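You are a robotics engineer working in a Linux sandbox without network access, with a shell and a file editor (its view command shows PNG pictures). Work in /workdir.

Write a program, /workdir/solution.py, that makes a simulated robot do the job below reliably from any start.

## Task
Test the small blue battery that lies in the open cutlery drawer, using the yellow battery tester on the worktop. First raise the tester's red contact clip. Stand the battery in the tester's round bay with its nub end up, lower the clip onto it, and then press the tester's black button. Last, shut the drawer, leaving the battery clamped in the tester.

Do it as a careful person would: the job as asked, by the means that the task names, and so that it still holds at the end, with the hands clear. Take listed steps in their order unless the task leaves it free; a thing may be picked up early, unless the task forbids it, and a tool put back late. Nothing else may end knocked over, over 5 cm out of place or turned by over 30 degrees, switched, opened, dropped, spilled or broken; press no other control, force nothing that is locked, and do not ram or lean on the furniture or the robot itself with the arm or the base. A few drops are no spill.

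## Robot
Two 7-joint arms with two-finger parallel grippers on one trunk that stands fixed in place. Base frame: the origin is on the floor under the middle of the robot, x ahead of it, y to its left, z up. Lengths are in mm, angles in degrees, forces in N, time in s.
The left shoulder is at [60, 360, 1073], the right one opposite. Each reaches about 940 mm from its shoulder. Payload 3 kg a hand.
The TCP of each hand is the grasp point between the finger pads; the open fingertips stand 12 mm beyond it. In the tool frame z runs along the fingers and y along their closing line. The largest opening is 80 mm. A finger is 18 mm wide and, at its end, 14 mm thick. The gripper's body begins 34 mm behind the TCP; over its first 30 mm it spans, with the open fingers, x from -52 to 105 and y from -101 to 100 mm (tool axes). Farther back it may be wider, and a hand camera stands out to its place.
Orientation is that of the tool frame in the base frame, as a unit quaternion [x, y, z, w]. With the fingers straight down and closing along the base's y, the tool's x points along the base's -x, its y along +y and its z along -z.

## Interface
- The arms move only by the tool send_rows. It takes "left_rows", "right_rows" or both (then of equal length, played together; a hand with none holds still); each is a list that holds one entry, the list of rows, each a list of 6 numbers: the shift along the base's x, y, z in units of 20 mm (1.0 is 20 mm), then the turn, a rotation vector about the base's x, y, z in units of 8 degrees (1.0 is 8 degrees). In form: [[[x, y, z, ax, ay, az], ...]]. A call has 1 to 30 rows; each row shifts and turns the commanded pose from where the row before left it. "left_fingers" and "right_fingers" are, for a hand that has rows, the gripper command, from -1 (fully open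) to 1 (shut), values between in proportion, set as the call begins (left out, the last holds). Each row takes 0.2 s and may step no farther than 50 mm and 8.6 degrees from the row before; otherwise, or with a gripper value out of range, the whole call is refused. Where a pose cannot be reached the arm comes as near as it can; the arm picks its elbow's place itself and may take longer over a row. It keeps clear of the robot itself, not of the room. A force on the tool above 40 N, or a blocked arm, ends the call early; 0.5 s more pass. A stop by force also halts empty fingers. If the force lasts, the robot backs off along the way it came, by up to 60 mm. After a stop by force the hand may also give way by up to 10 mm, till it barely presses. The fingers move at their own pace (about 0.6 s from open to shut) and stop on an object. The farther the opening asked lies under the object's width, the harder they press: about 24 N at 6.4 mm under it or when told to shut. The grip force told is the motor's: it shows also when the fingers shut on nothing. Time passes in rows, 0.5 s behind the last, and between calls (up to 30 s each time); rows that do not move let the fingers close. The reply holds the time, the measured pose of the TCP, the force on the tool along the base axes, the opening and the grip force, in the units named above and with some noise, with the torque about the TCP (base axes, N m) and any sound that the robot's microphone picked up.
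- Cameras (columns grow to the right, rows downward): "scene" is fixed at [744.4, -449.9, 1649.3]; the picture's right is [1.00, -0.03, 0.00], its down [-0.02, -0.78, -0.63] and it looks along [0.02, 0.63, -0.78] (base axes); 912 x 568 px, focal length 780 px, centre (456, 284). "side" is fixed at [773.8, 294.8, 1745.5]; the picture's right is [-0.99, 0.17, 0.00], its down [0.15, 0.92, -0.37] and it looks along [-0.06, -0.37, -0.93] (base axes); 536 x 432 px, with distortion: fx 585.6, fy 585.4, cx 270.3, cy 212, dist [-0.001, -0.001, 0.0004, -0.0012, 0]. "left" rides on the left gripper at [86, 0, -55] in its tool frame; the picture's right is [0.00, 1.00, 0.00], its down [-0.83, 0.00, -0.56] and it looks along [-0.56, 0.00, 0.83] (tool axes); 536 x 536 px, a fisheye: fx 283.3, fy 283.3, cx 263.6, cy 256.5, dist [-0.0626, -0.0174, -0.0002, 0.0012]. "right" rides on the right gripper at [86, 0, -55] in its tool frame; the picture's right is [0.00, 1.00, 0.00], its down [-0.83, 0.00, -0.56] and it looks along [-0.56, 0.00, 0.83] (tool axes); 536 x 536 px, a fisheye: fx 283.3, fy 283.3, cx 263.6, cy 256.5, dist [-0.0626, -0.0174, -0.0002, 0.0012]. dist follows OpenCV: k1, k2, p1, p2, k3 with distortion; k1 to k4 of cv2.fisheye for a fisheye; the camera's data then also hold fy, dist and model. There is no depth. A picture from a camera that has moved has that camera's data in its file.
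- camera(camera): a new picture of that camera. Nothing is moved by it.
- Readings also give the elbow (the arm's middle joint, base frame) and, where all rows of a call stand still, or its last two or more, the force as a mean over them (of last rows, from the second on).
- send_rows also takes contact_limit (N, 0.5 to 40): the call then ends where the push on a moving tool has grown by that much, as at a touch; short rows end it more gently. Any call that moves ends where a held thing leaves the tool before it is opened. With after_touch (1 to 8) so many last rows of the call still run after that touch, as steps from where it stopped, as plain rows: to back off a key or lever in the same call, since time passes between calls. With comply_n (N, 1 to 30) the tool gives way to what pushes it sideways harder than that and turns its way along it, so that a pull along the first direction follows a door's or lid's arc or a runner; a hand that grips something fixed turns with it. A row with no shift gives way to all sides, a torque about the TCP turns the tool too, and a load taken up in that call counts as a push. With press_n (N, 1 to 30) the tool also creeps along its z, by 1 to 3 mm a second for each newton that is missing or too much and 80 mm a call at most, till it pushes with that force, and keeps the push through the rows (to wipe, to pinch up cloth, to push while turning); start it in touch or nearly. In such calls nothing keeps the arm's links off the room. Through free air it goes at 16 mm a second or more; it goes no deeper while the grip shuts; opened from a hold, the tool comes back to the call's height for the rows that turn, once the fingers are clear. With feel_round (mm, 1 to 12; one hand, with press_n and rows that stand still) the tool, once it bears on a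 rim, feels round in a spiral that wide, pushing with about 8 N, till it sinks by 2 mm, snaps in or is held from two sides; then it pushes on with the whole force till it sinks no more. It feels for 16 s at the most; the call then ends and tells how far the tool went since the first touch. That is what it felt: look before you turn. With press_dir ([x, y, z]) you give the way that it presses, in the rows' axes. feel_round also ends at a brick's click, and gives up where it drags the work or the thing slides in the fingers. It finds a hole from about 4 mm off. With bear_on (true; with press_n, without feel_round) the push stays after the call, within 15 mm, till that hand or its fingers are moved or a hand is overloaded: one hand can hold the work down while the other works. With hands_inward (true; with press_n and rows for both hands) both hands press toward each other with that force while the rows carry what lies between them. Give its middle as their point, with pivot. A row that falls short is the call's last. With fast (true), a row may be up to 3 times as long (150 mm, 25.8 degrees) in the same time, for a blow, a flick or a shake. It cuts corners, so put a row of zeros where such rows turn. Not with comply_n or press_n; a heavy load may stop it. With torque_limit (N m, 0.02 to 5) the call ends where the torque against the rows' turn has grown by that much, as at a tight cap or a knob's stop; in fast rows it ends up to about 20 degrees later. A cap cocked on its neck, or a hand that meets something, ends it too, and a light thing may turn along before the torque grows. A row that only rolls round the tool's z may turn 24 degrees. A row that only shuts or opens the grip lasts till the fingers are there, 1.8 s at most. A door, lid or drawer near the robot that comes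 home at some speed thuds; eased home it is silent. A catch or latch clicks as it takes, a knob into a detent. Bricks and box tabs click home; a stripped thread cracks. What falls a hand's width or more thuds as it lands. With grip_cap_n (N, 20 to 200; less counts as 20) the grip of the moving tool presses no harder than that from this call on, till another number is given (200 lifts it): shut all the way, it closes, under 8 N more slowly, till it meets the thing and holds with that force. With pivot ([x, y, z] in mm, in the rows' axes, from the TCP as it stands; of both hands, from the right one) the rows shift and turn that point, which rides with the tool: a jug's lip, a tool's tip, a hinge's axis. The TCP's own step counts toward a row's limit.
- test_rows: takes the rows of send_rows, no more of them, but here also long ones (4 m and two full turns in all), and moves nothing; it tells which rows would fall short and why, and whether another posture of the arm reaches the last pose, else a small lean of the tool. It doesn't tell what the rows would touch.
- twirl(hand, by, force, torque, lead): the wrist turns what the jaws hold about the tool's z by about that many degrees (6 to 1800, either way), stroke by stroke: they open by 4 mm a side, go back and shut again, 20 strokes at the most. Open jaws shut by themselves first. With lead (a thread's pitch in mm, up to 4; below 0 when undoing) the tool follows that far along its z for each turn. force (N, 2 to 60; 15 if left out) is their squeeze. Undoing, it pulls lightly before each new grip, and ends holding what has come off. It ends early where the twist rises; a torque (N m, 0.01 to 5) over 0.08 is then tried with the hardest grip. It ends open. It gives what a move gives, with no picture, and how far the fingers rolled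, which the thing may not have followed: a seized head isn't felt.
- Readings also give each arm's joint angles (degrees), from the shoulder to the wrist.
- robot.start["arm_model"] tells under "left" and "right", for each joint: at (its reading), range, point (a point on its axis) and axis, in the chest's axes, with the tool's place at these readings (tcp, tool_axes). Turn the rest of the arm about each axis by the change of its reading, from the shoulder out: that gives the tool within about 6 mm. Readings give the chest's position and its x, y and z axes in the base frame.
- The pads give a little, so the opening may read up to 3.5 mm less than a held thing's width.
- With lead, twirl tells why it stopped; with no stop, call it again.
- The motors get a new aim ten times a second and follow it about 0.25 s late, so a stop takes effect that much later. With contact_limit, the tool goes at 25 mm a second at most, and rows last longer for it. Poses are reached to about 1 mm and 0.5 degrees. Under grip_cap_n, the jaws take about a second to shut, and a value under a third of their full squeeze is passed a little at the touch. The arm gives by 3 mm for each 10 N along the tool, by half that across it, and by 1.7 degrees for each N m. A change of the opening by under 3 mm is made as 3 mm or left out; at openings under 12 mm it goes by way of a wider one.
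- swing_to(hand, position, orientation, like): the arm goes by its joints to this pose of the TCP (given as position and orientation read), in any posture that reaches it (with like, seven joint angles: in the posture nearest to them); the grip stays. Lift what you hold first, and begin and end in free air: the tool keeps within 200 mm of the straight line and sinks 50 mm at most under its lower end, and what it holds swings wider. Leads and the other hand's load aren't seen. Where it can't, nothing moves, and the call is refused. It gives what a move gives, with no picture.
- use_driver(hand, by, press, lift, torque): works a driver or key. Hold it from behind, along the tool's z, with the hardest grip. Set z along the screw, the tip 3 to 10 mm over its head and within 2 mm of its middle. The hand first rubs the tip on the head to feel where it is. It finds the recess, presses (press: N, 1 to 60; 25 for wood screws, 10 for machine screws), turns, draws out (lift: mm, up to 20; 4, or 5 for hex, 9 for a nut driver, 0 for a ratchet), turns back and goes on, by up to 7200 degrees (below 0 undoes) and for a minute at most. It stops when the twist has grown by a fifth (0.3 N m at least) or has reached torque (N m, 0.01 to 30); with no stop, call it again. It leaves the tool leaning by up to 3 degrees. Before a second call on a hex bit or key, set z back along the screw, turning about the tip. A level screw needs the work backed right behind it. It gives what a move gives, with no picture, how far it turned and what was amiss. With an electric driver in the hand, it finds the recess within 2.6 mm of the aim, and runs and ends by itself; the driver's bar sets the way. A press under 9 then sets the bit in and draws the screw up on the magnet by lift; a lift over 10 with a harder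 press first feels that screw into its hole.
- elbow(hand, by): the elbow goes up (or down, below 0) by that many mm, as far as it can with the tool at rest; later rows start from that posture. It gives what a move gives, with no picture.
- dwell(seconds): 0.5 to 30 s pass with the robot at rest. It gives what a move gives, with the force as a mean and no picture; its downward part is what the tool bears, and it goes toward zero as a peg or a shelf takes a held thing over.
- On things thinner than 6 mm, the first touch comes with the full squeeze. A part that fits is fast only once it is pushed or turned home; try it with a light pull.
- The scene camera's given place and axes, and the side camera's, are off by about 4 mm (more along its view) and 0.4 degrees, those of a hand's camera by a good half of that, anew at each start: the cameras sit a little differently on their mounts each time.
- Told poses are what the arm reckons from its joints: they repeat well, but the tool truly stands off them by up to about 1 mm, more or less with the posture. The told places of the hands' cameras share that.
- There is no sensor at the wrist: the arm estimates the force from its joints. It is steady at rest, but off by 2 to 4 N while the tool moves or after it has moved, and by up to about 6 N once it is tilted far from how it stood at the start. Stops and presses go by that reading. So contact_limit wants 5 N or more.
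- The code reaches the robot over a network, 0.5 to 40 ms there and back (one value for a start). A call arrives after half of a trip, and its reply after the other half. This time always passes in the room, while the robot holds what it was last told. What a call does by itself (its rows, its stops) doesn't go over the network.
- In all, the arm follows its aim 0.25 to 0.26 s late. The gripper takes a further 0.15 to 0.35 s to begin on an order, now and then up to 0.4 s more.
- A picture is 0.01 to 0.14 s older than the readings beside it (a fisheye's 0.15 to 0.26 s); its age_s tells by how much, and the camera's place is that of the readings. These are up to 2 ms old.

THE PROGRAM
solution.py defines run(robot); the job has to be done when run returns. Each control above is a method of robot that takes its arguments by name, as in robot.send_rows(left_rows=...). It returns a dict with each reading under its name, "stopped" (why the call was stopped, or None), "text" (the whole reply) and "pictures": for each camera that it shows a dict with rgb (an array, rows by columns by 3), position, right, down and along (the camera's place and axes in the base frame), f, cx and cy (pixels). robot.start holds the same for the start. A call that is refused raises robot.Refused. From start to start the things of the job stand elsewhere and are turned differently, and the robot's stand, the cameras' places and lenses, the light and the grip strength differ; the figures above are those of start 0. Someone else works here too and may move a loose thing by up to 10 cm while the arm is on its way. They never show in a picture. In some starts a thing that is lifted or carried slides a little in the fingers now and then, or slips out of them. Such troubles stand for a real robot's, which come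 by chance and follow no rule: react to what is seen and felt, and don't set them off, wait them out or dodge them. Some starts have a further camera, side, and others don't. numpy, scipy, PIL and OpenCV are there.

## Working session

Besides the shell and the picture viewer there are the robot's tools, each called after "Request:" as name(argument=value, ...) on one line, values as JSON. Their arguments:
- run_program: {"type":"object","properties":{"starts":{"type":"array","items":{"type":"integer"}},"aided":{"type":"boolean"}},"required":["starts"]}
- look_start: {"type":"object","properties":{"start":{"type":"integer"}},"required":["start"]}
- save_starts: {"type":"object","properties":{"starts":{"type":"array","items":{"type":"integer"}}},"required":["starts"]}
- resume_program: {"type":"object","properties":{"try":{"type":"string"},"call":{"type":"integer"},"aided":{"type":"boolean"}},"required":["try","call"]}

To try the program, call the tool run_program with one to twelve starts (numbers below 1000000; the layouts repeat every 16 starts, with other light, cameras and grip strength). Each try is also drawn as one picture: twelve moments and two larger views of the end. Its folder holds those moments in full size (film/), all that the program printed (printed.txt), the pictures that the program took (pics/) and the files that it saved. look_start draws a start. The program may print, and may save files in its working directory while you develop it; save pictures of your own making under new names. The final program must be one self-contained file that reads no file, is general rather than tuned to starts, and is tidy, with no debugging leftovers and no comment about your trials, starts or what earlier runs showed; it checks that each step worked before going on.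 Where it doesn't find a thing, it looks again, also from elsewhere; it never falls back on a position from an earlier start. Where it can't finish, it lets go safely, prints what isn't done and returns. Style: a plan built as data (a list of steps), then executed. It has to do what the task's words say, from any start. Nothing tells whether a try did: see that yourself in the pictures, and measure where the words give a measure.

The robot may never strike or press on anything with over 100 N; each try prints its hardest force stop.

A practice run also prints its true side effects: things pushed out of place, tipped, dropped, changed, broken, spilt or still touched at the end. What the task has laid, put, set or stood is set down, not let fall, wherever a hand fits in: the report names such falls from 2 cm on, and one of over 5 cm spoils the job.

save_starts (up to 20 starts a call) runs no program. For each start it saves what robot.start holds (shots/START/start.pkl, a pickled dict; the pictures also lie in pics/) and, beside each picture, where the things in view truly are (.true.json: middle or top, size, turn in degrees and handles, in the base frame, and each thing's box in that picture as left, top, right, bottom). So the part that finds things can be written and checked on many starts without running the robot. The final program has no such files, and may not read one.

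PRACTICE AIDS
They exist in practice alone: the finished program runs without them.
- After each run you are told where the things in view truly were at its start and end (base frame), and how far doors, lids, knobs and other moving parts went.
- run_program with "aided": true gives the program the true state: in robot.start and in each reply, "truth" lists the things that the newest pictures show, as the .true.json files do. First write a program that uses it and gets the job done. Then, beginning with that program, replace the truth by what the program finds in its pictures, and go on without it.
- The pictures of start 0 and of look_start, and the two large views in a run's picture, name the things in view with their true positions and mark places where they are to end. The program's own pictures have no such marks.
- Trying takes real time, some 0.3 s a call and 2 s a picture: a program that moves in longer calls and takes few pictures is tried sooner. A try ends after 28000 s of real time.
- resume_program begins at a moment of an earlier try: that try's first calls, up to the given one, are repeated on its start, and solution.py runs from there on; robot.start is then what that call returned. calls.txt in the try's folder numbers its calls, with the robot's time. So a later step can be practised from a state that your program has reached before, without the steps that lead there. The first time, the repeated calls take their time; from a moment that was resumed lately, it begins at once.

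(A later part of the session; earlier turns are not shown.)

```bash
cd /workdir; cat src/4_finding.py src/5_arms.py
```

```text
# ------------------------------------------------------------------------------ finding things

def spots(views, state, colour, size, heights):
    """Places at the given heights, best first, where the views show a patch like this."""
    patches = []
    for index, view in enumerate(views):
        mask = (view.maps[colour] > 0.5).astype(np.uint8)
        mask = cv2.morphologyEx(mask, cv2.MORPH_CLOSE, np.ones((3, 3), np.uint8))
        _, _, stats, centres = cv2.connectedComponentsWithStats(mask)
        patches += [(index, view.camera(state).origin, view.rays(centre, state),
                     np.sqrt(area) / view.focal[0])
                    for area, centre in zip(stats[1:, 4], centres[1:]) if area >= 12]
    if not patches:
        return []
    owners, eyes, rays, widths = (np.array(column) for column in zip(*patches))
    found = []
    for eye, ray in zip(eyes, rays):
        points = eye + ray * ((np.asarray(heights) - eye[2]) / ray[2])[:, None]
        distances = ((points[:, None] - eyes) * rays).sum(2)
        gaps = np.linalg.norm(np.cross(points[:, None] - eyes, rays), axis=2)
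        sized = (widths * distances > 0.35 * size) & (widths * distances < 1.6 * size)
        votes = sized * np.exp(-(gaps / (0.4 * size)) ** 2)
        votes = sum(votes[:, owners == index].max(1) for index in set(owners))
        found.append((votes.max(), points[votes.argmax()]))
    kept = []
    for votes, point in sorted(found, key=lambda item: -item[0]):
        if votes > 0.9 and all(np.linalg.norm(point - other) > 0.5 * size for other in kept):
            kept.append(point)
    return kept[:4]


def spread(places, probes):
    """Where probe points of an upright frame lie for each place (x, y, z, heading)."""
    c, s = cos(places[:, 3:]), sin(places[:, 3:])
    x, y, z = probes.T
    return places[:, None, :3] + np.stack([c * x - s * y, s * x + c * y, z + 0 * c], axis=2)


def tint(views, state, colour, points):
    """For each set of points, how much of a colour the views show there."""
    total = 0.0
    for view in views:
        pixels = view.project(points, state)
        total += (np.clip(sample(view.maps[colour], pixels), 0.0, 1.0) * view.shows(pixels)).mean(1)
    return total / len(views)


def search_tester(views, state, heights):
    """Rough places of the tester, best first."""
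    ring = cylinder(0, 0, 1.0, (0,))[::4]
    dial = DIAL + 21.0 * ring
    casing = np.vstack([grid((-11, 18, 87), (20, 45), (25,)), grid((18, 30, 87), (-15,), (25,)),
                        grid((-15, 12, 38, 64, 91), (-18, 49), (12,))])
    around = np.vstack([grid((-10, 38, 86), (-32, 63), (12,)), grid((-29, 105), (-10, 40), (12,))])
    dark = np.vstack([BUTTON, [0, 0, 38], [0, 0, 45]])

    def scores(places):
        return sum(weight * tint(views, state, colour, spread(places, probes))
                   for weight, colour, probes in
                   ((1.5, "yellow", casing), (-0.7, "yellow", around), (-0.7, "yellow", dial),
                    (0.4, "black", dark), (-0.4, "black", dial)))

    found = []
    for spot in spots(views, state, "yellow", 70.0, np.asarray(heights) + 18.0):
        shifts = range(-24, 25, 8)
        places = grid(shifts, shifts, (-18,), range(0, 360, 10)) + [*spot, 0]
        places[:, :3] = spread(places, -np.array([[38.0, 15.0, 0.0]]))[:, 0]
        best = places[scores(places).argmax()]
        shifts = range(-9, 10, 3)
        places = best + grid(shifts, shifts, range(-12, 13, 4) if len(heights) > 1 else (0,), shifts)
        found.append((scores(places).max(), places[scores(places).argmax()]))
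    return [place for _, place in sorted(found, key=lambda item: -item[0])]


def clip_redness(views, state, angles):
    tester = Frame.upright(*state["tester"])
    probes = grid((-7, 0, 7), range(10, 42, 5), (3,))
    return tint(views, state, "red",
                np.array([clip_frame(tester, angle).world(probes) for angle in angles]))


def search_clip(views, state):
    """The angle at which the clip covers the most red."""
    angles = np.arange(-2.0, 114.0, 2.0)
    redness = clip_redness(views, state, angles)
    return np.median(angles[redness >= 0.95 * redness.max()])


def cell_tint(views, state, colour, middles, nubs, probes):
    """The tint at probes (sideways, towards the camera, towards the nub) of batteries so placed."""
    total = 0.0
    for view in views:
        aside = unit(np.cross(nubs, view.camera(state).origin - middles))
        axes = np.stack([aside, np.cross(aside, nubs), nubs], axis=1)
        total += tint([view], state, colour, middles[:, None] + probes @ axes)
    return total / len(views)


ON_BAND = grid((-3.5, 3.5), (6,), (15, 19))


def cell_scores(views, state, middles, nubs):
    """How much the views look like a battery at each of these places."""
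    return sum(weight * cell_tint(views, state, colour, middles, nubs, probes)
               for weight, colour, probes in (
                   (1.0, "blue", grid((-4.5, 4.5), (5,), (-23, -15, -7, 1, 9))),
                   (-0.4, "blue", ON_BAND), (0.5, "black", ON_BAND),
                   (-0.4, "blue", grid((-10, 10), (0,), (-22, -8, 6))),
                   (-0.3, "black", grid((0,), (0,), (-38, 38)))))


def search_cell(views, state, heights, rises):
    """Rough (middle, direction of the nub) for each blue patch, either way round."""
    nubs = [level(heading) * cos(rise) + UP * sin(rise) for rise in rises
            for heading in range(0, 360, 20 if rise else 6)]
    shifts = grid((-4, -2, 0, 2, 4), (-4, -2, 0, 2, 4), (0,))
    nubs, shifts = np.repeat(nubs, len(shifts), axis=0), np.tile(shifts, (len(nubs), 1))
    found = []
    for spot in spots(views, state, "blue", 21.0, heights):
        middles = spot + shifts + 6.5 * nubs
        scores = cell_scores(views, state, middles, nubs)
        scores = scores - 0.1 * abs(nubs[:, 2]) - 0.002 * np.linalg.norm(shifts, axis=1)
        flipped = nubs @ nubs[scores.argmax()] < 0.0
        found += [(middles[best], nubs[best])
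                  for best in (scores.argmax(), np.where(flipped, scores, -9.0).argmax())]
    return found


def fit_cell(views, state, free):
    """Refine a rough place of the battery; free lets its height and slope change too."""
    state, shares = refine(views, state, {"cell": [5.0, 5.0, 5.0 * free],
                                          "nub": [0.25, 0.25, 0.25 * free]})
    rise, (x, y, z) = abs(rise_of(state["nub"])), state["cell"]
    rests = state["tester"][2] + CELL_RADIUS + np.array([DRAWER_FLOOR, 0.0])
    resting = abs(rests - z) < 5.0
    if not free or (rise > 18.0 and not resting.any()):
        return state, shares
    middle = np.array([x, y, rests[resting][0] if resting.any() else z])
    flat = refine(views, dict(state, cell=middle, nub=level(heading_of(state["nub"]))),
                  {"cell": [4.0, 4.0, 0.0], "nub": [0.15, 0.15, 0.0]}, (4.0, 2.5, 1.5))
    if resting.any() or rise < 8.0 or flat[1]["cell"] > shares["cell"] - 0.15:
        return flat
    return state, shares


def search_held(views, state, tool, middle, nub):
    """Rough (middle, nub) of a battery that may have slid or turned since it sat so in the tool."""
    changes = grid(range(-20, 21, 2), range(-20, 21, 2), range(-40, 41, 4))
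    middles = tool.world(middle + changes[:, :2] @ [[1, 0, 0], [0, 0, 1]])
    nubs = Rotation.from_euler("y", changes[:, 2:], degrees=True).apply(nub) @ tool.axes.T
    blue = sum(weight * cell_tint(views, state, "blue", middles, nubs, probes)
               for weight, probes in ((1.0, grid((-4.5, 4.5), (5,), (-23, -17, -11, -5, 1, 9))),
                                      (-0.3, grid((-4, 4), (0,), (-31, 18))),
                                      (-0.4, grid((-10, 10), (0,), (-22, -8, 6)))))
    best = (blue - np.linalg.norm(changes * [0.006, 0.006, 0.003], axis=1)).argmax()
    return middles[best], nubs[best]


def blueness(views, state, middle, nub):
    """How blue the views are on the band and on the body of a battery so placed."""
    return [cell_tint(views, state, "blue", middle[None], unit(nub)[None], probes)[0]
            for probes in (ON_BAND, ON_BAND - [0, 0, 16])]


def band_fits(views, state):
    """Whether the battery stops being blue towards the end that is taken for its nub."""
    band, body = blueness(views, state, state["cell"], state["nub"])
    return band < 0.6 * body


def shows_cell_in_bay(view, state):
    """Whether the view shows blue over the bay, and none where the band is with the nub up."""
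    band, body = blueness([view], state, Frame.upright(*state["tester"]).world(IN_BAY), UP)
    return body > 0.6 and band < 0.45


def contrast(views, state, places, lines):
    """For each place, how clearly the views show straight level edges along its lines."""
    pieces = np.vstack([np.linspace(*line, 5) for line in lines])
    across = np.repeat([2.5 * unit(np.cross(np.subtract(*line), UP)) for line in lines], 5, axis=0)
    sides = [spread(places, pieces + side * across) for side in (-1, 1)]
    total = 0.0
    for view in views:
        first, second = (view.project(points, state) for points in sides)
        step = sample(view.maps["black"], first) - sample(view.maps["black"], second)
        step = np.clip(step / 0.2, -1.0, 1.0) * view.shows(first)
        total += abs(step.reshape(len(places), -1, 5).mean(2)).mean(1)
    return total / len(views)


def lines_across(x, z, half):
    ends = np.linspace(-half, half, round(half / 40) + 1)
    return [((x, a, z), (x, b, z)) for a, b in zip(ends, ends[1:])]


FRONT_LINES = (lines_across(0, FRONT_TOP, 235) + lines_across(19, FRONT_TOP, 235)
               + lines_across(HANDLE[0] - HANDLE_RADIUS, HANDLE[2], 90))
SIDE_LINES = ([((2, y, FRONT_TOP), (17, y, FRONT_TOP)) for y in (-240, 240)] * 2
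              + [((x, y, WALL_TOP), (x + 70, y, WALL_TOP))
                 for x in (40, 110) for y in (-206, -198, 198, 206)])
EDGE_LINES = lines_across(0, 0, 320) + lines_across(0, WORKTOP_UNDERSIDE, 320)


def search_drawer(views, state):
    """The open drawer's place, how far it stands out from the worktop, and how clear it was."""
    x, y, z, _ = state["tester"]
    places = grid(np.arange(x - 550, x - 120, 3.0), (y / 2,), (z,), range(-12, 13, 2))
    found = []
    for place in places[np.argsort(-contrast(views, state, places, FRONT_LINES))[:6]]:
        row = place + np.outer(np.arange(-200, 201, 3), [*level(place[3] + 90), 0])
        scores = contrast(views, state, row, FRONT_LINES + SIDE_LINES)
        found.append((scores.max(), row[scores.argmax()]))
    places = max(found, key=lambda item: item[0])[1] + grid(
        range(-4, 5), range(-4, 5), (0,), np.arange(-1.5, 1.6, 0.5))
    scores = contrast(views, state, places, FRONT_LINES + SIDE_LINES)
    drawer = places[scores.argmax()]
    depths = np.arange(120.0, Frame.upright(*drawer).local([x, y, z])[0] - 10.0)
    row = drawer + np.outer(depths, [*level(drawer[3]), 0])
    edges = contrast(views, state, row, EDGE_LINES)
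    return drawer, depths[edges.argmax()], min(scores.max(), edges.max())


def needle_angle(view, state):
    """The direction, in the tester's frame, of the darkest spoke on the dial's scale."""
    angles = np.arange(-150.0, -29.0, 3.0)
    spokes = np.array([[DIAL + 1.5 * UP + radius * level(angle) for radius in range(6, 15)]
                       for angle in angles])
    pixels = view.project(Frame.upright(*state["tester"]).world(spokes), state)
    return angles[np.median(sample(view.maps["black"], pixels), axis=1).argmax()]


def clutter(view, state, points):
    """The share of these points at which the view shows an edge."""
    pixels = view.project(points, state)
    shade = view.maps["black"]
    edges = abs(shade - cv2.GaussianBlur(shade, (0, 0), 3.0)) > 0.03
    return np.where(view.shows(pixels), sample(edges.astype(np.float32), pixels[None])[0], 0.3).mean()


# ------------------------------------------------------------------------- the arms in the room

class Arm:
    """The kinematics of one arm, from the model that the robot gives."""

    def __init__(self, start, hand):
        model = start["arm_model"][hand]
        chest = Frame(np.array(start["chest position"]), np.array(start["chest axes"]).T)
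        self.at = np.array(model["at"])
        self.low, self.high = np.array(model["range"]).T + [[4.0], [-4.0]]
        self.low[3] = 33.0  # the elbow does not straighten any further
        self.points, self.axes = chest.world(model["point"]), unit(model["axis"]) @ chest.axes.T
        self.tool = Frame(chest.world(model["tcp"]), chest.axes @ np.array(model["tool_axes"]).T)
        self.casing_side = -1.0 if hand == "left" else 1.0

    def place(self, joints):
        """The tool's frame and each joint's point and axis."""
        moved, points, axes = Frame(np.zeros(3), np.eye(3)), [], []
        for point, axis, change in zip(self.points, self.axes, joints - self.at):
            points.append(moved.world(point))
            axes.append(moved.axes @ axis)
            turned = moved.axes @ turn(axis * change)
            moved = Frame(points[-1] - turned @ point, turned)
        tool = Frame(moved.world(self.tool.origin), moved.axes @ self.tool.axes)
        return tool, np.array(points), np.array(axes)

    def solve(self, goal, joints):
        """Joint angles near the given ones that bring the tool to the goal, or None."""
        for _ in range(25):
            tool, points, axes = self.place(joints)
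            error = np.concatenate([(goal.origin - tool.origin) / 300.0,
                                    cv2.Rodrigues(goal.axes @ tool.axes.T)[0].ravel()])
            if np.linalg.norm(error) < 0.003:
                return joints
            jacobian = np.vstack([np.cross(axes, tool.origin - points).T / 300.0, axes.T])
            for _ in range(2):
                damped = jacobian @ jacobian.T + 0.002 * np.eye(6)
                step = np.degrees(jacobian.T @ np.linalg.solve(damped, error))
                jacobian = jacobian * np.where(step > 0, joints < self.high, joints > self.low)
            joints = np.clip(joints + np.clip(step, -15.0, 15.0), self.low, self.high)
        return None

    def balls(self, joints):
        """Centres and radii of balls that cover the wrist and the forearm."""
        tool, points, axes = self.place(joints)
        forearm = np.linspace(points[5], points[3], 6)
        wrist = tool.world(grid((0,), (0,), (-125, -165, -205, -245)))
        bumps = tool.world(grid((0,), (-65, 65), (-138,)))
        casing = forearm[:3] + np.outer([78.0, 70.0, 45.0], self.casing_side * axes[5])
        centres = np.vstack([forearm, casing, wrist, bumps])
        return centres, np.repeat([62.0, 55.0, 50.0, 33.0], [6, 3, 4, 2])


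@lru_cache(maxsize=None)
def hand_points(opening, tips=True):
    """Points on the hand's surface, in the tool frame, with or without the finger tips."""
    points = np.vstack([solid.skin() for solid in PALM + [CAMERA] + finger_solids(opening)])
    return points if tips else points[points[:, 2] < -10.0]


class Room:
    """Obstacles: boxes, each given as (frame, corners, distance to keep from it)."""

    def __init__(self, blocks):
        lows = np.array([corners.min(0) for _, corners, _ in blocks])
        highs = np.array([corners.max(0) for _, corners, _ in blocks])
        self.axes = np.array([frame.axes for frame, _, _ in blocks])
        self.middles = np.array([frame.origin @ frame.axes for frame, _, _ in blocks])
        self.middles += (lows + highs) / 2
        self.halves = (highs - lows) / 2
        self.margins = np.array([margin for _, _, margin in blocks])

    def gap(self, points, radii=0.0):
        """How far the points, or balls, keep from the obstacles."""
        beyond = abs(points @ self.axes - self.middles[:, None]) - self.halves[:, None]
        gaps = np.linalg.norm(np.maximum(beyond, 0.0), axis=2) + np.minimum(beyond.max(2), 0.0)
        return (gaps - self.margins[:, None] - radii).min()


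def furniture(state, touching=False):
    """The blocks of the tester, worktop, microwave, cupboard and drawer, as far as known."""
    if "tester" not in state:
        return []
    tester = Frame.upright(*state["tester"])
    blocks = [(tester, solid.points, 3.0) for solid in TESTER]
    if not touching:
        blocks.append((clip_frame(tester, state["clip"][0]), CLIP.points, 4.0))
    if "drawer" not in state:
        return blocks + [(tester, box((-900, 900), (-900, 900), (-900, 0)), 10.0)]
    drawer, edge = Frame.upright(*state["drawer"]), state["edge"]
    return blocks + [(drawer, box(*sides), margin) for sides, margin in (
        (((edge + 4, 900), (-900, 900), (-36, -10)), 8.0),
        (((edge + 110, 900), (340, 900), (0, 330)), 10.0),
        (((edge + OVERHANG, 900), (-900, 900), (-900, -36)), 3.0),
        (((0, edge + OVERHANG), (-206, 206), (-190, DRAWER_FLOOR)), -2.0),
        (((0, 19), (-240, 240), (-190, FRONT_TOP)), 3.0),
        (((19, FRONT_DEPTH), (-206, 206), (-190, WALL_TOP)), 2.0),
        (((0, edge + OVERHANG), (-206, -198), (-190, WALL_TOP)), 3.0),
        (((0, edge + OVERHANG), (198, 206), (-190, WALL_TOP)), 3.0),
        (((HANDLE[0] - 6, 0), (-100, 100), (HANDLE[2] - 6, HANDLE[2] + 6)), 4.0))]


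def other(hand):
    return HANDS[hand == "left"]


def wound(pose):
    """The same pose with its heading within the wrist's range."""
    return pose._replace(heading=(pose.heading + 228.0) % 360.0 - 228.0)


class Body:
    """The robot: its readings, checked moves and pictures, and what it has found so far."""

    def __init__(self, robot):
        self.robot, self.readings = robot, robot.start
        self.arms = {hand: Arm(robot.start, hand) for hand in HANDS}
        self.cameras = list(robot.start["pictures"])
        self.state = {name + " mount": np.zeros(6) for name in self.cameras}
        self.headings = dict.fromkeys(HANDS, 0.0)
        self.settled = True

    def pose(self, hand):
        tool = tool_frame(self.readings, hand)
        heading = self.headings[hand] + wrap(heading_of(tool.axes[:, 1]) - 90 - self.headings[hand])
        return Pose(tool.origin, heading, np.degrees(np.arctan2(tool.axes[2, 0], -tool.axes[2, 2])))

    def joints(self, hand):
        return np.array(self.readings[hand + "_joint angles"], float)

    def width(self, hand):
        return self.readings[hand + "_width"]

    def look(self, *cameras):
        if not self.settled:
            self.readings, self.settled = self.robot.dwell(seconds=0.5), True
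        return [View(name, self.robot.camera(camera=name)["pictures"][name], self.readings)
                for name in cameras]

    def send(self, hand, rows, **options):
        self.readings = self.robot.send_rows(**{hand + "_rows": [rows]}, **options)
        self.settled = False

    def grip(self, hand, opening):
        if abs(self.width(hand) - opening) > 1.5:
            self.send(hand, [[0.0] * 6] * 6, **{hand + "_fingers": 1.0 - opening / 40.0})

    def raise_elbow(self, hand):
        self.readings, self.settled = self.robot.elbow(hand=hand, by=150.0), False

    def play(self, hand, poses, **options):
        """Go through the poses, one a row. Tells whether something stopped the hand."""
        for first in range(0, len(poses), 30):
            batch = poses[first:first + 30]
            frames = [tool_frame(self.readings, hand)] + [pose.frame for pose in batch]
            self.send(hand, [[*map(float, (b.origin - a.origin) / 20.0),
                              *map(float, turn_between(a.axes, b.axes) / 8.0)]
                             for a, b in zip(frames, frames[1:])], **options)
            tool = tool_frame(self.readings, hand)
            misfits = [np.linalg.norm([*(tool.origin - frame.origin) / 2.0,
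                                       *turn_between(tool.axes, frame.axes)]) for frame in frames]
            if np.argmin(misfits):
                self.headings[hand] = batch[np.argmin(misfits) - 1].heading
            if self.readings["stopped"]:
                return True
            if misfits[-1] > 4.0:
                raise Trouble(f"the {hand} hand did not get where it was sent")
        return False

    def slide(self, hand, goal, stride=10.0):
        """Go straight to a pose; nothing is to be met on the way."""
        if self.play(hand, self.pose(hand).way_to(wound(goal), stride, 7.0)):
            raise Trouble(f"the {hand} hand was stopped: {self.readings['stopped']}")

    def feel(self, hand, goal, force, stride=2.0):
        """Go straight towards a pose until something is touched. Tells whether it was."""
        return self.play(hand, self.pose(hand).way_to(wound(goal), stride, 2.0),
                         contact_limit=force)

    def room(self, hand):
        """What this hand has to keep clear of: the furniture and the other arm."""
        tool = tool_frame(self.readings, other(hand))
        parts = PALM + [CAMERA] + finger_solids(round(self.width(other(hand))))
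        balls = zip(*self.arms[other(hand)].balls(self.joints(other(hand))))
        return Room(furniture(self.state) + [(tool, solid.points, 15.0) for solid in parts]
                    + [(Frame(centre, np.eye(3)), np.zeros((1, 3)), radius + 15.0)
                       for centre, radius in balls])

    def follows(self, hand, poses, joints, room):
        """Whether the arm, from these joint angles on, gets through the poses and stays clear."""
        for pose in poses:
            joints = self.arms[hand].solve(pose.frame, joints)
            if joints is None or room.gap(*self.arms[hand].balls(joints)) < 0.0:
                return False
        return True

    def reaches(self, hand, poses):
        return self.follows(hand, poses, self.joints(hand), self.room(hand))

    def can_take(self, hand, poses, opening, touching=False):
        """Whether the hand fits at all of these poses and the arm reaches them.

        touching leaves the finger tips and the clip out of account.
        """
        room = Room(furniture(self.state, touching))
        poses = [wound(pose) for pose in poses]
        points = hand_points(opening, not touching)
        if any(room.gap(pose.frame.world(points)) < 0.0 for pose in poses):
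            return False
        arm = self.arms[hand]
        joints = arm.at
        for pose in Pose(arm.tool.origin, 0.0, 0.0).way_to(poses[0], 120.0, 25.0):
            solved = arm.solve(pose.frame, joints)
            joints = joints if solved is None else solved
        return self.follows(hand, poses, joints, room)

    def over_furniture(self, point):
        """Whether a thing that slipped here would land in the drawer or on the worktop."""
        x, y, _ = Frame.upright(*self.state["drawer"]).local(point)
        return x > self.state["edge"] or (x > FRONT_DEPTH and abs(y) < 198.0)

    def routes(self, start, goal):
        """Ways from one pose to another, each a list of poses; the shortest come first."""
        found = [[goal]]
        for away, off, rise, upright in product((0.0, 70.0), (0.0, 70.0), (0.0, 50.0, 110.0, 180.0),
                                                (False, True)):
            first, last = start.backed(away), goal.backed(off)
            ends = [pose._replace(lean=0.0) if upright else pose for pose in (first, last)]
            top = max(first.point[2], last.point[2]) + rise
            overs = [pose.shifted(UP * (top - pose.point[2])) for pose in ends]
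            found.append([first, *overs, last, goal])
            middle = (overs[0].point + overs[1].point) / 2
            hubs = [middle - [nearer, 0.0, 0.0] for nearer in (100.0, 200.0)]
            if "drawer" in self.state:
                hubs.append(Frame.upright(*self.state["drawer"]).world([120.0, 0.0, 30.0 + rise]))
            found += [[first, *(pose._replace(point=hub) for pose in ends), last, goal]
                      for hub in hubs]
        return sorted(found, key=lambda route: sum(
            len(a.way_to(b, 10.0, 2.5)) for a, b in zip([start] + route, route)))

    def clear_way(self, hand, goal, opening, load):
        """The corners of a clear way to the goal, or None; one with room to spare comes first."""
        start, room = self.pose(hand), self.room(hand)
        points = hand_points(opening) if load is None else np.vstack([hand_points(opening), load])
        ends = [(pose.point, room.gap(pose.frame.world(points))) for pose in (start, goal)]
        if ends[1][1] < -3.0:
            return None

        def clear(pose, wanted):
            needed = min(gap - 1.5 + 0.05 * np.linalg.norm(pose.point - end) for end, gap in ends)
            return (room.gap(pose.frame.world(points)) >= min(needed, wanted)
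                    and (load is None or wanted < 10.0 or self.over_furniture(pose.point)))

        least = min(3.0, ends[0][1] - 1.5, ends[1][1] - 1.5)
        for wanted, route in product((10.0, least), self.routes(start, goal)):
            legs = [(a, b) for a, b in zip([start] + route, route)
                    if len(a.way_to(b, 0.5, 0.5)) > 1]
            poses = [pose for a, b in legs for pose in a.way_to(b, 12.0, 4.0)]
            if all(clear(pose, wanted) for pose in poses) and self.reaches(hand, poses[::-2][::-1]):
                return [b for _, b in legs]
        return None

    def go(self, hand, goal, opening=None, load=None):
        """Take the hand to a pose by a clear way, with a new opening or the points of its load."""
        width = round(self.width(hand))
        narrowest = width if opening is None else min(width, opening)
        way = self.clear_way(hand, wound(goal), narrowest, load)
        if way is None:
            self.raise_elbow(hand)
            way = self.clear_way(hand, wound(goal), narrowest, load)
        if way is None:
            raise Trouble(f"there is no clear way for the {hand} hand")
        if narrowest < width:
            self.grip(hand, narrowest)
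        for pose in way:
            self.slide(hand, pose, 35.0 if load is None else 25.0)
        if opening is not None:
            self.grip(hand, opening)
```

```bash
cd /workdir; sed -n 1,330p src/6_job.py
```

```text
# -------------------------------------------------------------------------------------- grasps

# nub_turn: the nub's heading less the hand's, once held. flat_lean: the lean that lays it flat.
Grasp = namedtuple("Grasp", "pose opening width nub_turn flat_lean")
LEANS = (-44, -32, -24, -12, 0, 15, 30, 45)


def tip_depth(lean):
    """How far the finger tips reach below the TCP."""
    return UPPER_TIP[0] * abs(sin(lean)) + UPPER_TIP[2] * cos(lean)


def standing_grasps(middle, nub):
    """The grasps from which the battery can be stood up; closing straightens a small skew."""
    rise, ways = rise_of(nub), []
    if rise > 80.0:
        ways = [(middle, heading, -45.0) for heading in (-60.0, 0.0, -120.0, -180.0)]
    elif rise > -5.0:
        ways = [(middle + HELD_AT * (nub - turn(UP * skew) @ nub), heading_of(nub) + skew, 45.0 - rise)
                for skew in (0, -6, 6, -12, 12)]
    return [Grasp(Pose.placing(HELD_CELL, *way), 26, 14.0, 0.0, 45.0) for way in ways]


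def holds(middle, nub):
    """(awkwardness, spot, heading, span, width, nub_turn) for the ways to close on the battery.

    Taken by its sides, it turns square to the fingers; by its ends, it stays as it lay.
    """
    for side, skew, along in product((0, 180), range(-48, 49, 12), range(-18, 19, 6)):
        if abs(skew * along) < 400:
            yield (abs(skew) / 8.0 + abs(along) / 10.0, middle + along * nub,
                   heading_of(nub) - side + skew, (14.0 + 18.0 * abs(sin(skew))) / cos(skew),
                   14.0, side)
    for side, skew, aside in product((-90, 90), range(-24, 25, 12), (-6, 0, 6)):
        heading = heading_of(nub) - side + skew
        if abs(skew * aside) < 100 and not nub[2]:
            yield (2.5 + abs(skew) / 8.0 + abs(aside) / 3.0, middle + aside * level(heading),
                   heading, 52.0, 50.0, side - skew)


def moving_grasps(middle, nub):
    """(awkwardness, grasp) for the grasps with which the battery can be laid down elsewhere.

    Near a wall the hand may stand off to one side, so that one finger draws the battery in.
    """
    for hold, lean, draw in product(holds(middle, nub), LEANS, (0, -1, 1)):
        awkwardness, spot, heading, span, width, nub_turn = hold
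        flat_lean = lean + rise_of(nub) * cos(nub_turn)
        pose = Pose.placing(np.array([-0.1 * lean, draw * (36.0 - span / 2), 6.0]), spot, heading, lean)
        if not nub[2]:
            pose.point[2] = middle[2] - CELL_RADIUS + tip_depth(lean) + 0.5
        if -33.0 <= flat_lean <= 46.0 and not (draw and nub[2]):
            yield (awkwardness + abs(lean) / 40.0 + 4.0 * abs(draw),
                   Grasp(pose, 80 if draw else round(span + 12.0), width, nub_turn, flat_lean))


# ------------------------------------------------------------------------------------- the job

MOUNT_SLACK = np.array([2.0, 2.0, 2.0, 0.25, 0.25, 0.25])
PARKED = {"left": Pose(np.array([560.0, 300.0, 1180.0]), 0.0, 0.0),
          "right": Pose(np.array([560.0, -340.0, 1180.0]), 0.0, 0.0)}


def aimed(target, heading, lean, distance):
    """The pose from which the hand's camera looks at a target."""
    return Pose.placing(LENS + LENS_AXIS * distance, target, heading, lean)


class Job(Body):
    """The steps of the job, and the checks on them."""

    def __init__(self, robot):
        super().__init__(robot)
        self.grasp = None
        self.held = HELD_CELL, HELD_NUB
        self.failed_grasps = []
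        self.drawer_views = []
        self.drawer_pulled = False
        self.swing = 0.0
        self.drawer_gap = None

    @property
    def tester(self):
        return Frame.upright(*self.state["tester"])

    @property
    def drawer(self):
        return Frame.upright(*self.state["drawer"])

    def park(self, hand):
        if len(self.pose(hand).way_to(PARKED[hand], 5.0, 2.0)) > 1:
            self.go(hand, PARKED[hand])

    def first_possible(self, options, opening=0, touching=False):
        """The index of the first (hand, poses) that can be done."""
        for index, (hand, poses) in enumerate(options):
            if self.can_take(hand, poses, opening, touching):
                return index
        raise Trouble("no hand can get there")

    # ---- seeing

    def adopt(self, views, state, shares, mounts=()):
        """Take over a fit, but for a clip that was not seen and the mounts that are not named."""
        clip_seen = shares.get("clip", 0.0) * clip_redness(views, state, state["clip"])[0] > 0.27
        for key, value in state.items():
            if key.endswith("mount") and key.split()[0] not in mounts:
                continue
            if key == "clip" and "clip" in self.state and not clip_seen:
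                continue
            self.state[key] = unit(value) if key == "nub" else value

    def see_tester(self, views, heights=None, calibrate=()):
        """Find the tester and its clip in the views. Tells how far it is from its last place."""
        known = self.state.get("tester")
        slack = {"tester": [8.0, 8.0, 0.0 if heights is None else 8.0, 6.0], "clip": [12.0]}
        slack.update({view.name + " mount": MOUNT_SLACK * (1.0 if calibrate else 0.5)
                      for view in views})

        def places():
            if known is not None:
                yield known
            yield from search_tester(views, self.state, known[2:3] if heights is None else heights)

        fits = []
        for place in places():
            state = dict(self.state, tester=place)
            state["clip"] = np.array([search_clip(views, state)])
            fits.append(refine(views, state, slack, (10.0, 6.0, 4.0, 2.5, 1.5)))
            if fits[-1][1]["tester"] > 0.55:
                break
        fits = [fit for fit in fits if fit[1]["tester"] > (0.45 if known is None else 0.33)]
        if not fits:
            raise Trouble("the tester was not seen")
        self.adopt(views, *max(fits, key=lambda fit: fit[1]["tester"]), calibrate)
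        change = np.zeros(4) if known is None else self.state["tester"] - known
        return np.linalg.norm([*change[:2], wrap(change[3])])

    def see_cell(self, views):
        """Find the battery in the views; one view serves only at its last height and slope."""
        worktop, free = self.state["tester"][2], len(views) > 1
        if free:
            heights = worktop + np.arange(DRAWER_FLOOR + 3.0, 90.0, 4.0)
            guesses = search_cell(views, self.state, heights, (0, -30, 30, -60, 60, -89, 89))
            guesses.append((self.tester.world(IN_BAY), UP))
        else:
            middle, nub = self.state["cell"], self.state["nub"]
            guesses = [(middle, nub)]
            guesses += search_cell(views, self.state, [middle[2] - 6.5 * nub[2]], [rise_of(nub)])
        self.forget_cell()
        fits = [fit_cell(views, dict(self.state, cell=middle, nub=nub), free)
                for middle, nub in guesses]
        fits = [(state, shares) for state, shares in fits
                if shares["cell"] > 0.45 and shares["band"] > 0.3 and band_fits(views, state)]
        if not fits:
            raise Trouble("the battery was not seen")
        merits = [shares["cell"] + cell_scores(views, state, state["cell"][None],
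                                               unit(state["nub"])[None]) for state, shares in fits]
        self.adopt(views, *fits[np.argmax(merits)])

    def see_held(self, views):
        """Note how the battery sits in the fingers. Gives its foot in the tester's frame."""
        tool = tool_frame(self.readings, "left")
        middle, nub = search_held(views, self.state, tool, *self.held)
        slack = {"tester": [2.0, 2.0, 0.0, 1.5], "clip": [8.0],
                 "cell": [3.0] * 3, "nub": [0.12] * 3}
        slack.update({view.name + " mount": 0.3 * MOUNT_SLACK for view in views})
        state, shares = refine(views, dict(self.state, cell=middle, nub=nub), slack)
        if shares["tester"] < 0.4 or shares["cell"] < 0.35 or not band_fits(views, state):
            raise Trouble("the battery was not seen in the fingers")
        self.adopt(views, state, shares)
        middle, nub = self.state.pop("cell"), self.state["nub"]
        self.held = tool.local(middle), tool.axes.T @ nub
        return self.tester.local(middle - CELL_HALF * nub)

    def see_bay(self, views):
        """See the tester, its clip, and whether the battery stands in the bay with its nub up."""
        self.see_tester(views)
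        self.forget_cell()
        if any(shows_cell_in_bay(view, self.state) for view in views):
            self.state.update(cell=self.tester.world(IN_BAY), nub=UP)

    def forget_cell(self):
        self.state.pop("cell", None)

    def approach(self, ways, path, opening=0, touching=True):
        """Go to the start of a path at the tester, following the tester if it has been moved.

        ways lists (hand, heading in the tester's frame, lean); the first that can be done is taken.
        Gives the hand, the path's poses and the view from its start.
        """
        def options():
            return [(hand, path(self.state["tester"][3] + heading, lean))
                    for hand, heading, lean in ways]

        for _ in range(4):
            index = self.first_possible(options(), opening, touching)
            hand, poses = options()[index]
            self.park(other(hand))
            if self.grasp is None:
                self.go(hand, poses[0], opening=opening)
            else:
                self.go(hand, poses[0], load=self.load())
            views = self.look(hand)
            if self.see_tester(views) < 6.0:
                return hand, options()[index][1], views[0]
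        raise Trouble("the tester does not stay in its place")

    def side_views(self):
        """Poses from which a hand's camera sees the bay and the clip from the side."""
        target, yaw = self.tester.world([0.0, 0.0, 65.0]), self.state["tester"][3]
        return [aimed(target, yaw + heading, lean, distance) for distance in (215.0, 280.0)
                for heading in (0, 20, -20, 40) for lean in (-48, -38)]

    def go_to_watch(self, hand):
        for pose in self.side_views():
            if self.can_take(hand, [pose], 0):
                try:
                    return self.go(hand, pose, opening=0)
                except Trouble:
                    continue
        raise Trouble(f"the {hand} hand cannot look at the bay")

    # ---- the survey

    def spot_tester(self):
        """Find the tester from afar: from where the hands stand, or else from other places."""
        for shift in (None, (-40, -170, 60), (60, -80, 40), (-40, 60, 100)):
            if shift is not None:
                self.park("right")
                self.go("left", PARKED["left"].shifted(shift), opening=80)
            views = self.look(*self.cameras)
            try:
                self.see_tester(views, np.arange(600.0, 1100.0, 5.0))
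                return views
            except Trouble:
                continue
        raise Trouble("the tester was not found")

    def survey(self):
        """Measure the tester, the left camera's mount and the drawer."""
        far_views = self.spot_tester()
        self.park("right")
        views = []
        for heading, lean in ((-60.0, -38.0), (0.0, -28.0), (110.0, 45.0)):
            middle = self.tester.world([25.0, 15.0, 35.0])
            options = [("left", [aimed(middle, heading, lean + more * np.sign(lean), distance)])
                       for more, distance in ((0, 180), (8, 200), (12, 250), (12, 320))]
            self.go("left", options[self.first_possible(options, 80)][1][0], opening=80)
            views += self.look("left")
            if self.see_tester(views[-1:], self.state["tester"][2:3]) > 20.0 and len(views) > 1:
                raise Trouble("the tester was moved while it was measured")
        self.see_tester(views, self.state["tester"][2:3], calibrate=["left"])
        drawer, edge, clearness = search_drawer(far_views + views, self.state)
        if clearness < 0.15:
            raise Trouble("the drawer was not found")
        self.state.update(drawer=drawer, edge=edge)

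    # ---- the clip

    def raise_clip(self):
        """Lift the clip from below with the tips of the shut fingers."""
        def path(heading, lean):
            arc = [HINGE + 31.0 * np.array([0.0, cos(a), sin(a)]) for a in range(-22, 104, 5)]
            return [Pose.placing(UPPER_TIP, self.tester.world(spot), heading, lean)
                    for spot in [arc[0] + [0, 40, 5], arc[0] + [0, 6, 0], *arc]]

        self.empty_hand()
        ways = [(hand, heading, 60.0) for heading in (90, 75, 105, 60, 120) for hand in HANDS]
        hand, poses, _ = self.approach(ways, path)
        self.slide(hand, poses[1])
        self.play(hand, poses[2:], contact_limit=10.0)
        self.slide(hand, self.pose(hand).shifted(70.0 * self.tester.axes[:, 1]))
        self.see_tester(self.look(hand))

    def clip_is_up(self):
        return self.state["clip"][0] > 93.0

    def lower_clip(self):
        """Sweep the clip over from behind with the side of the shut fingers, and press it home."""
        def path(heading, lean):
            arc = [HINGE + [4.0, 30.0 * cos(a) - 14.0, 30.0 * sin(a)] for a in range(150, 17, -6)]
            return [Pose.placing(UPPER_TIP, self.tester.world(spot), heading, lean)
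                    for spot in [arc[0] + 45.0 * UP, *arc]]

        ways = [(hand, heading, lean) for heading in (0, -12, 12, -25, 25) for lean in (-50, -40)
                for hand in HANDS[::-1]]
        hand, poses, _ = self.approach(ways, path)
        self.slide(hand, poses[1])
        if not self.play(hand, poses[2:], contact_limit=10.0):
            self.feel(hand, poses[-1].shifted(-12.0 * UP), 6.0, stride=1.0)
        self.slide(hand, self.pose(hand).shifted(25.0 * UP))
        self.go_to_watch(hand)
        self.see_bay(self.look(hand))

    def clip_is_down(self):
        return self.state["clip"][0] < 7.0 and self.cell_stands()

    # ---- the battery

    def holds_cell(self):
        return self.grasp is not None and abs(self.width("left") - self.grasp.width) < 4.5

    def load(self):
        """Points along the held battery."""
        along = Pose(0.0, 0.0, self.grasp.flat_lean).axes.T @ level(self.grasp.nub_turn)
        return np.array([0.0, 0.0, 8.0]) + np.outer(np.linspace(-40.0, 20.0, 7), along)

    def empty_hand(self):
        if self.holds_cell():
            self.park("right")
            self.lay_down()
        self.grasp = None

    def find_cell(self):
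        """Look for the battery in the drawer, on the worktop, in the bay and deeper in the drawer."""
        self.empty_hand()
        self.park("right")
        middle = self.state["edge"] / 2
        pairs = [[(middle, 70, DRAWER_FLOOR, 0, -3), (middle, -70, DRAWER_FLOOR, 0, -3)],
                 [(middle + 220, -70, 0, 0, -25), (middle + 220, 130, 0, 0, -25)],
                 [(middle, 0, DRAWER_FLOOR, 60, 25), (middle, 0, DRAWER_FLOOR, -70, 10)]]
        for pair in pairs:
            views = []
            for *spot, heading, lean in pair:
                self.go("left", aimed(self.drawer.world(spot), heading, lean, 330.0), opening=80)
                views += self.look("left")
            self.drawer_views = self.drawer_views or views
            try:
                return self.see_cell(views)
```

```bash
cd /workdir; sed -n 331,700p src/6_job.py; cat dev/sub.py
```

```text
            except Trouble:
                continue
        self.park("left")
        self.go_to_watch("right")
        self.see_bay(self.look("right"))
        if not self.cell_stands():
            if self.drawer_pulled:
                raise Trouble("the battery was not found")
            self.pull_drawer()

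    def possible(self, grasp):
        pose = wound(grasp.pose)
        fresh = all(len(pose.way_to(wound(old), 5.0, 10.0)) > 1 for old in self.failed_grasps)
        poses = [pose.backed(45.0), pose.backed(20.0), pose.shifted(3.0 * UP)]
        return fresh and self.can_take("left", poses, grasp.opening)

    def standing_grasp(self):
        return next(filter(self.possible, standing_grasps(self.state["cell"], self.state["nub"])),
                    None)

    def moving_grasp(self):
        room = Room(furniture(self.state))

        def cost(item):
            awkwardness, grasp = item
            points = grasp.pose.frame.world(hand_points(grasp.opening, False))
            return awkwardness + max(0.0, 10.0 - room.gap(points)) / 3.0

        places = self.clear_places()
        grasps = sorted(moving_grasps(self.state["cell"], self.state["nub"]), key=cost)
        return next((grasp for _, grasp in grasps
                     if self.possible(grasp) and self.laying(grasp, places)), None)

    def clear_places(self):
        """(middle, heading) on the drawer's floor where the battery could be taken to stand it up."""
        places = []
        for heading, y in product((85.0, -90.0), range(-90, 91, 15)):
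            heading += self.state["drawer"][3]
            middle = self.drawer.world([self.state["edge"] / 2 + 8.0, y, DRAWER_FLOOR + CELL_RADIUS])
            floor = Frame.upright(*middle, heading).world(
                grid(range(-50, 101, 4), range(-36, 37, 4), (-CELL_RADIUS,)))
            mess = np.mean([clutter(view, self.state, floor) for view in self.drawer_views])
            places.append((mess + abs(y) / 3000.0 + 0.03 * (heading < 0), middle, heading))
        return [(middle, heading) for _, middle, heading in sorted(places, key=lambda p: p[0])[:6]
                if self.possible(standing_grasps(middle, level(heading))[0])]

    def laying(self, grasp, places):
        """The pose, and the place, for laying the battery down from this grasp."""
        for middle, heading in places:
            pose = Pose(middle + UP * (tip_depth(grasp.flat_lean) + 1.0 - CELL_RADIUS),
                        heading - grasp.nub_turn, grasp.flat_lean)
            if self.can_take("left", [pose.shifted(45.0 * UP), pose], grasp.width + 14.0):
                return pose, middle, heading
        return None

    def close_in(self, choose):
        """Bring the hand before the battery, with a last look from there. Gives the grasp."""
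        for _ in range(4):
            grasp = choose()
            if grasp is None:
                raise Trouble("there is no room to take the battery")
            try:
                self.go("left", grasp.pose.backed(45.0), opening=grasp.opening)
                if not self.reaches("left", [grasp.pose]):
                    self.raise_elbow("left")
                if not self.reaches("left", [grasp.pose]):
                    raise Trouble("the arm cannot reach the battery that way")
            except Trouble:
                self.failed_grasps.append(grasp.pose)
                raise
            middle, nub = self.state["cell"], self.state["nub"]
            self.see_cell(self.look("left"))
            shift = self.state["cell"] - middle
            if np.linalg.norm(shift) < 4.0 and self.state["nub"] @ nub > cos(6.0):
                return grasp._replace(pose=grasp.pose.shifted(shift))
        raise Trouble("the battery does not stay in its place")

    def pick(self, choose):
        """Take the battery with the chosen grasp; if it lies flat, feel for what it lies on."""
        grasp = self.close_in(choose)
        pose = grasp.pose
        if self.state["nub"][2]:
            blocked = self.feel("left", pose, 7.0, stride=4.0)
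        else:
            blocked = self.feel("left", pose.shifted(9.0 * UP), 7.0, stride=5.0)
            if not blocked and self.feel("left", pose.shifted(-7.0 * UP), 6.0, stride=1.0):
                blocked = self.pose("left").point[2] > pose.point[2] + 8.0
                self.slide("left", self.pose("left").shifted(0.7 * UP))
        if not blocked:
            self.grip("left", 0)
            self.grasp, self.held = grasp, (HELD_CELL, HELD_NUB)
            self.forget_cell()
        if not self.holds_cell():
            self.grasp = None
            self.failed_grasps.append(pose)
            self.grip("left", grasp.opening)
        self.slide("left", pose.shifted(5.0 * UP).backed(25.0))
        if not self.holds_cell():
            raise Trouble("the fingers did not get hold of the battery")

    def lay_down(self):
        found = self.laying(self.grasp, self.clear_places())
        if found is None:
            raise Trouble("there is no clear place to lay the battery")
        pose, middle, heading = found
        self.go("left", pose.shifted(22.0 * UP), load=self.load())
        if self.feel("left", pose.shifted(-7.0 * UP), 6.0, stride=1.5) and not self.holds_cell():
            raise Trouble("the battery slipped out of the fingers")
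        self.grip("left", self.grasp.width + 14.0)
        self.grasp = None
        self.state.update(cell=middle, nub=level(heading))
        self.slide("left", pose.shifted(40.0 * UP))

    def turn_cell(self):
        self.pick(self.moving_grasp)
        self.lay_down()

    def lies_handy(self):
        return self.cell_stands() or self.standing_grasp() is not None

    def take_cell(self):
        self.pick(self.standing_grasp)

    def upright(self, heading, foot):
        """The pose that has the held battery upright, with its foot here in the tester's frame."""
        middle, nub = self.held
        return Pose.placing(middle - CELL_HALF * nub, self.tester.world(foot), heading,
                            np.degrees(np.arctan2(nub[0], -nub[2])))

    def line_up(self, heading, aim):
        """Bring the battery's foot just over a spot of the bay. Gives the foot's height."""
        foot = self.see_held(self.look("left", "right"))
        for attempt in range(6):
            pose = self.upright(heading, [*aim, BAY_RIM + 5.0])
            if not self.can_take("left", [pose, pose.shifted(-22.0 * UP)], 26):
                raise Trouble("the battery has slid too far in the fingers")
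            self.slide("left", pose, 4.0)
            foot = self.see_held(self.look("left", "right"))
            if (np.linalg.norm(foot[:2] - aim) < 0.6 + 0.1 * attempt
                    and rise_of(self.state["nub"]) > 87.0):
                return foot[2]
        raise Trouble("the battery could not be lined up with the bay")

    def stand_cell(self):
        """Line the battery up with the bay in both hands' cameras, and feel it in."""
        def path(heading, _):
            return [self.upright(heading, foot)
                    for foot in ([0, 18, BAY_RIM + 22], [0, 0, BAY_FLOOR])]

        ways = [("left", heading, -45.0) for heading in (-90, -75, -60, -105, -45, -120)]
        heading = self.approach(ways, path, 26, touching=False)[1][0].heading
        self.go_to_watch("right")
        views = self.look("right")
        self.adopt(views, *refine(views, self.state,
                                  {"tester": [0.0] * 4, "right mount": MOUNT_SLACK}), ["right"])
        for aim in 1.2 * np.array([(0, 0), (0, 0), (1, 0), (-1, 0), (0, 1), (0, -1)]):
            height = self.line_up(heading, aim)
            top = self.pose("left")
            self.feel("left", top.shifted(UP * (BAY_FLOOR - 5.0 - height)), 6.0, stride=1.0)
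            if height - top.point[2] + self.pose("left").point[2] < BAY_FLOOR + 6.0:
                break
            self.slide("left", top.shifted(4.0 * UP), 4.0)
        else:
            raise Trouble("the battery did not go into the bay")
        self.grip("left", 26)
        self.grasp = None
        self.slide("left", self.pose("left").shifted(20.0 * UP - 45.0 * level(heading)))
        self.see_bay(self.look("left", "right"))

    def cell_stands(self):
        return ("cell" in self.state and rise_of(self.state["nub"]) > 78.0 and not self.holds_cell()
                and np.linalg.norm(self.tester.local(self.state["cell"]) - IN_BAY) < 5.0)

    # ---- the button

    def press_button(self):
        """Press the button with the tips of the shut fingers, and watch the needle."""
        def path(heading, lean):
            return [Pose.placing(LOWER_TIP, self.tester.world(BUTTON + shift), heading, lean)
                    for shift in ([0, 20, 35], [0, 0, 6], [0, 0, -2])]

        if not self.clip_is_down():
            raise Trouble("the clip is not down on the battery")
        ways = [(hand, heading, 45.0) for heading in (90, 70, 110, 50, 130) for hand in HANDS]
        hand, poses, view = self.approach(ways, path)
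        rest = needle_angle(view, self.state)
        self.slide(hand, poses[1])
        if self.feel(hand, poses[2].shifted(-6.0 * UP), 7.0, stride=1.0):
            self.slide(hand, self.pose(hand).shifted(-3.0 * UP))
        self.swing = abs(needle_angle(self.look(hand)[0], self.state) - rest)
        self.slide(hand, poses[1].shifted(6.0 * UP))
        self.slide(hand, poses[0])

    def needle_swung(self):
        return self.swing > 12.0

    # ---- the drawer

    def drawer_moved(self, distance):
        self.state.update(edge=self.state["edge"] - distance, drawer=np.array(
            [*self.drawer.world([distance, 0.0, 0.0]), self.state["drawer"][3]]))
        self.drawer_views = []

    def cell_in_reach(self):
        return self.drawer_pulled or self.lies_handy() or self.moving_grasp() is not None

    def pull_drawer(self):
        """Ease the drawer out to its stop, with the shut fingers behind its front."""
        def hook(x, z=WALL_TOP - 14.0):
            return Pose.placing(UPPER_TIP, self.drawer.world([x, 0.0, z]), self.state["drawer"][3], 0.0)

        self.park("right")
        self.go("left", hook(FRONT_DEPTH + 15.0, FRONT_TOP + 15.0), opening=0)
        self.slide("left", hook(FRONT_DEPTH + 15.0))
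        self.feel("left", hook(FRONT_DEPTH - 100.0), 13.0, stride=3.0)
        tip = self.drawer.local(tool_frame(self.readings, "left").world(UPPER_TIP))[0]
        self.drawer_moved(min(0.0, tip - FRONT_DEPTH))
        self.drawer_pulled = True
        self.slide("left", hook(FRONT_DEPTH + 15.0))
        self.slide("left", hook(FRONT_DEPTH + 15.0, FRONT_TOP + 40.0))
        self.find_cell()

    def shut_drawer(self):
        """Push the drawer home by its handle, with the side of the shut fingers."""
        home, bar = self.state["edge"] + OVERHANG, LOWER_SIDE - [HANDLE_RADIUS, 0.0, 0.0]

        def push(x):
            return Pose.placing(bar, self.drawer.world(HANDLE + [x, 0.0, 0.0]),
                                self.state["drawer"][3],
                                np.interp(home - x, (80.0, 300.0), (-38.0, -20.0)))

        hands = HANDS if self.drawer.origin[1] < 0.0 else HANDS[::-1]
        hand = hands[self.first_possible([(hand, [push(-18.0)]) for hand in hands])]
        self.park(other(hand))
        self.go(hand, push(-18.0), opening=0)
        marks = [-15.0]
        while marks[-1] < home + 40.0:
            stride = np.interp(home - marks[-1], (8.0, 30.0, 90.0), (1.2, 4.0, 12.0))
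            marks.append(marks[-1] + min(stride, 5.0 if marks[-1] < 15.0 else stride))
        stopped = (self.play(hand, [push(x) for x in marks if x < home - 30.0])
                   or self.play(hand, [push(x) for x in marks if x >= home - 30.0],
                                contact_limit=12.0))
        pushed = self.drawer.local(tool_frame(self.readings, hand).world(bar))[0] - HANDLE[0]
        self.drawer_gap = home - pushed if stopped else None
        self.drawer_moved(pushed)
        self.slide(hand, self.pose(hand).shifted(-60.0 * self.drawer.axes[:, 0]))

    def drawer_is_shut(self):
        return self.drawer_gap is not None and self.drawer_gap < 10.0

    # ---- the end

    def leave(self):
        """Put down what is still held, in the drawer or else right below, and park the hands."""
        try:
            self.empty_hand()
        except Trouble:
            if self.holds_cell():
                self.feel("left", self.pose("left").shifted(-300.0 * UP), 6.0, stride=5.0)
                self.grip("left", self.width("left") + 12.0)
                self.slide("left", self.pose("left").backed(40.0))
        for hand in sorted(HANDS, key=lambda hand: -self.pose(hand).point[2]):
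            self.park(hand)


# ------------------------------------------------------------------------------------ the plan

# check: what must hold afterwards. unless: when the step is not needed. back: the step from which
# to go on after a failure. vital: whether the job is given up when all its tries have failed.
Step = namedtuple("Step", "name act check unless back tries vital",
                  defaults=(None, None, None, 3, True))

PLAN = [
    Step("find the tester and the drawer", Job.survey, tries=4),
    Step("raise the clip", Job.raise_clip, Job.clip_is_up, unless=Job.clip_is_up, tries=5),
    Step("find the battery", Job.find_cell),
    Step("bring the battery out from under the worktop", Job.pull_drawer, unless=Job.cell_in_reach,
         back="find the battery"),
    Step("lay the battery handy", Job.turn_cell, unless=Job.lies_handy,
         back="find the battery", tries=10),
    Step("take the battery by its nub end", Job.take_cell, Job.holds_cell, unless=Job.cell_stands,
         back="find the battery", tries=10),
    Step("stand the battery in the bay", Job.stand_cell, Job.cell_stands, unless=Job.cell_stands,
         back="raise the clip", tries=10),
    Step("lower the clip", Job.lower_clip, Job.clip_is_down, tries=4, vital=False),
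    Step("press the button", Job.press_button, Job.needle_swung, back="lower the clip",
         vital=False),
    Step("shut the drawer", Job.shut_drawer, Job.drawer_is_shut),
    Step("take the hands away", Job.leave, vital=False),
]


def run(robot):
    job = Job(robot)
    names = [step.name for step in PLAN]
    failures = dict.fromkeys(names, 0)
    undone, index = set(names), 0
    while index < len(PLAN):
        step = PLAN[index]
        index += 1
        try:
            if not (step.unless and step.unless(job)):
                step.act(job)
                if step.check and not step.check(job):
                    raise Trouble("the check afterwards failed")
            undone.discard(step.name)
        except (Trouble, robot.Refused) as trouble:
            print(f"Could not {step.name}: {trouble}.")
            undone.add(step.name)
            failures[step.name] += 1
            if failures[step.name] < step.tries:
                index = names.index(step.back or step.name)
            elif step.vital:
                index = len(PLAN) - 1
    print("Not done: " + "; ".join(sorted(undone, key=names.index)) + "." if undone else "Done.")
def sub(p,pairs):
    p='/workdir/src/'+p; s=open(p).read()
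    for a,b in pairs:
        if isinstance(a,tuple): i=s.index(a[0]); s=s[:i]+b+s[s.index(a[1],i):]
        else:
            assert s.count(a)==1,(a,s.count(a)); s=s.replace(a,b)
    open(p,'w').write(s)
```

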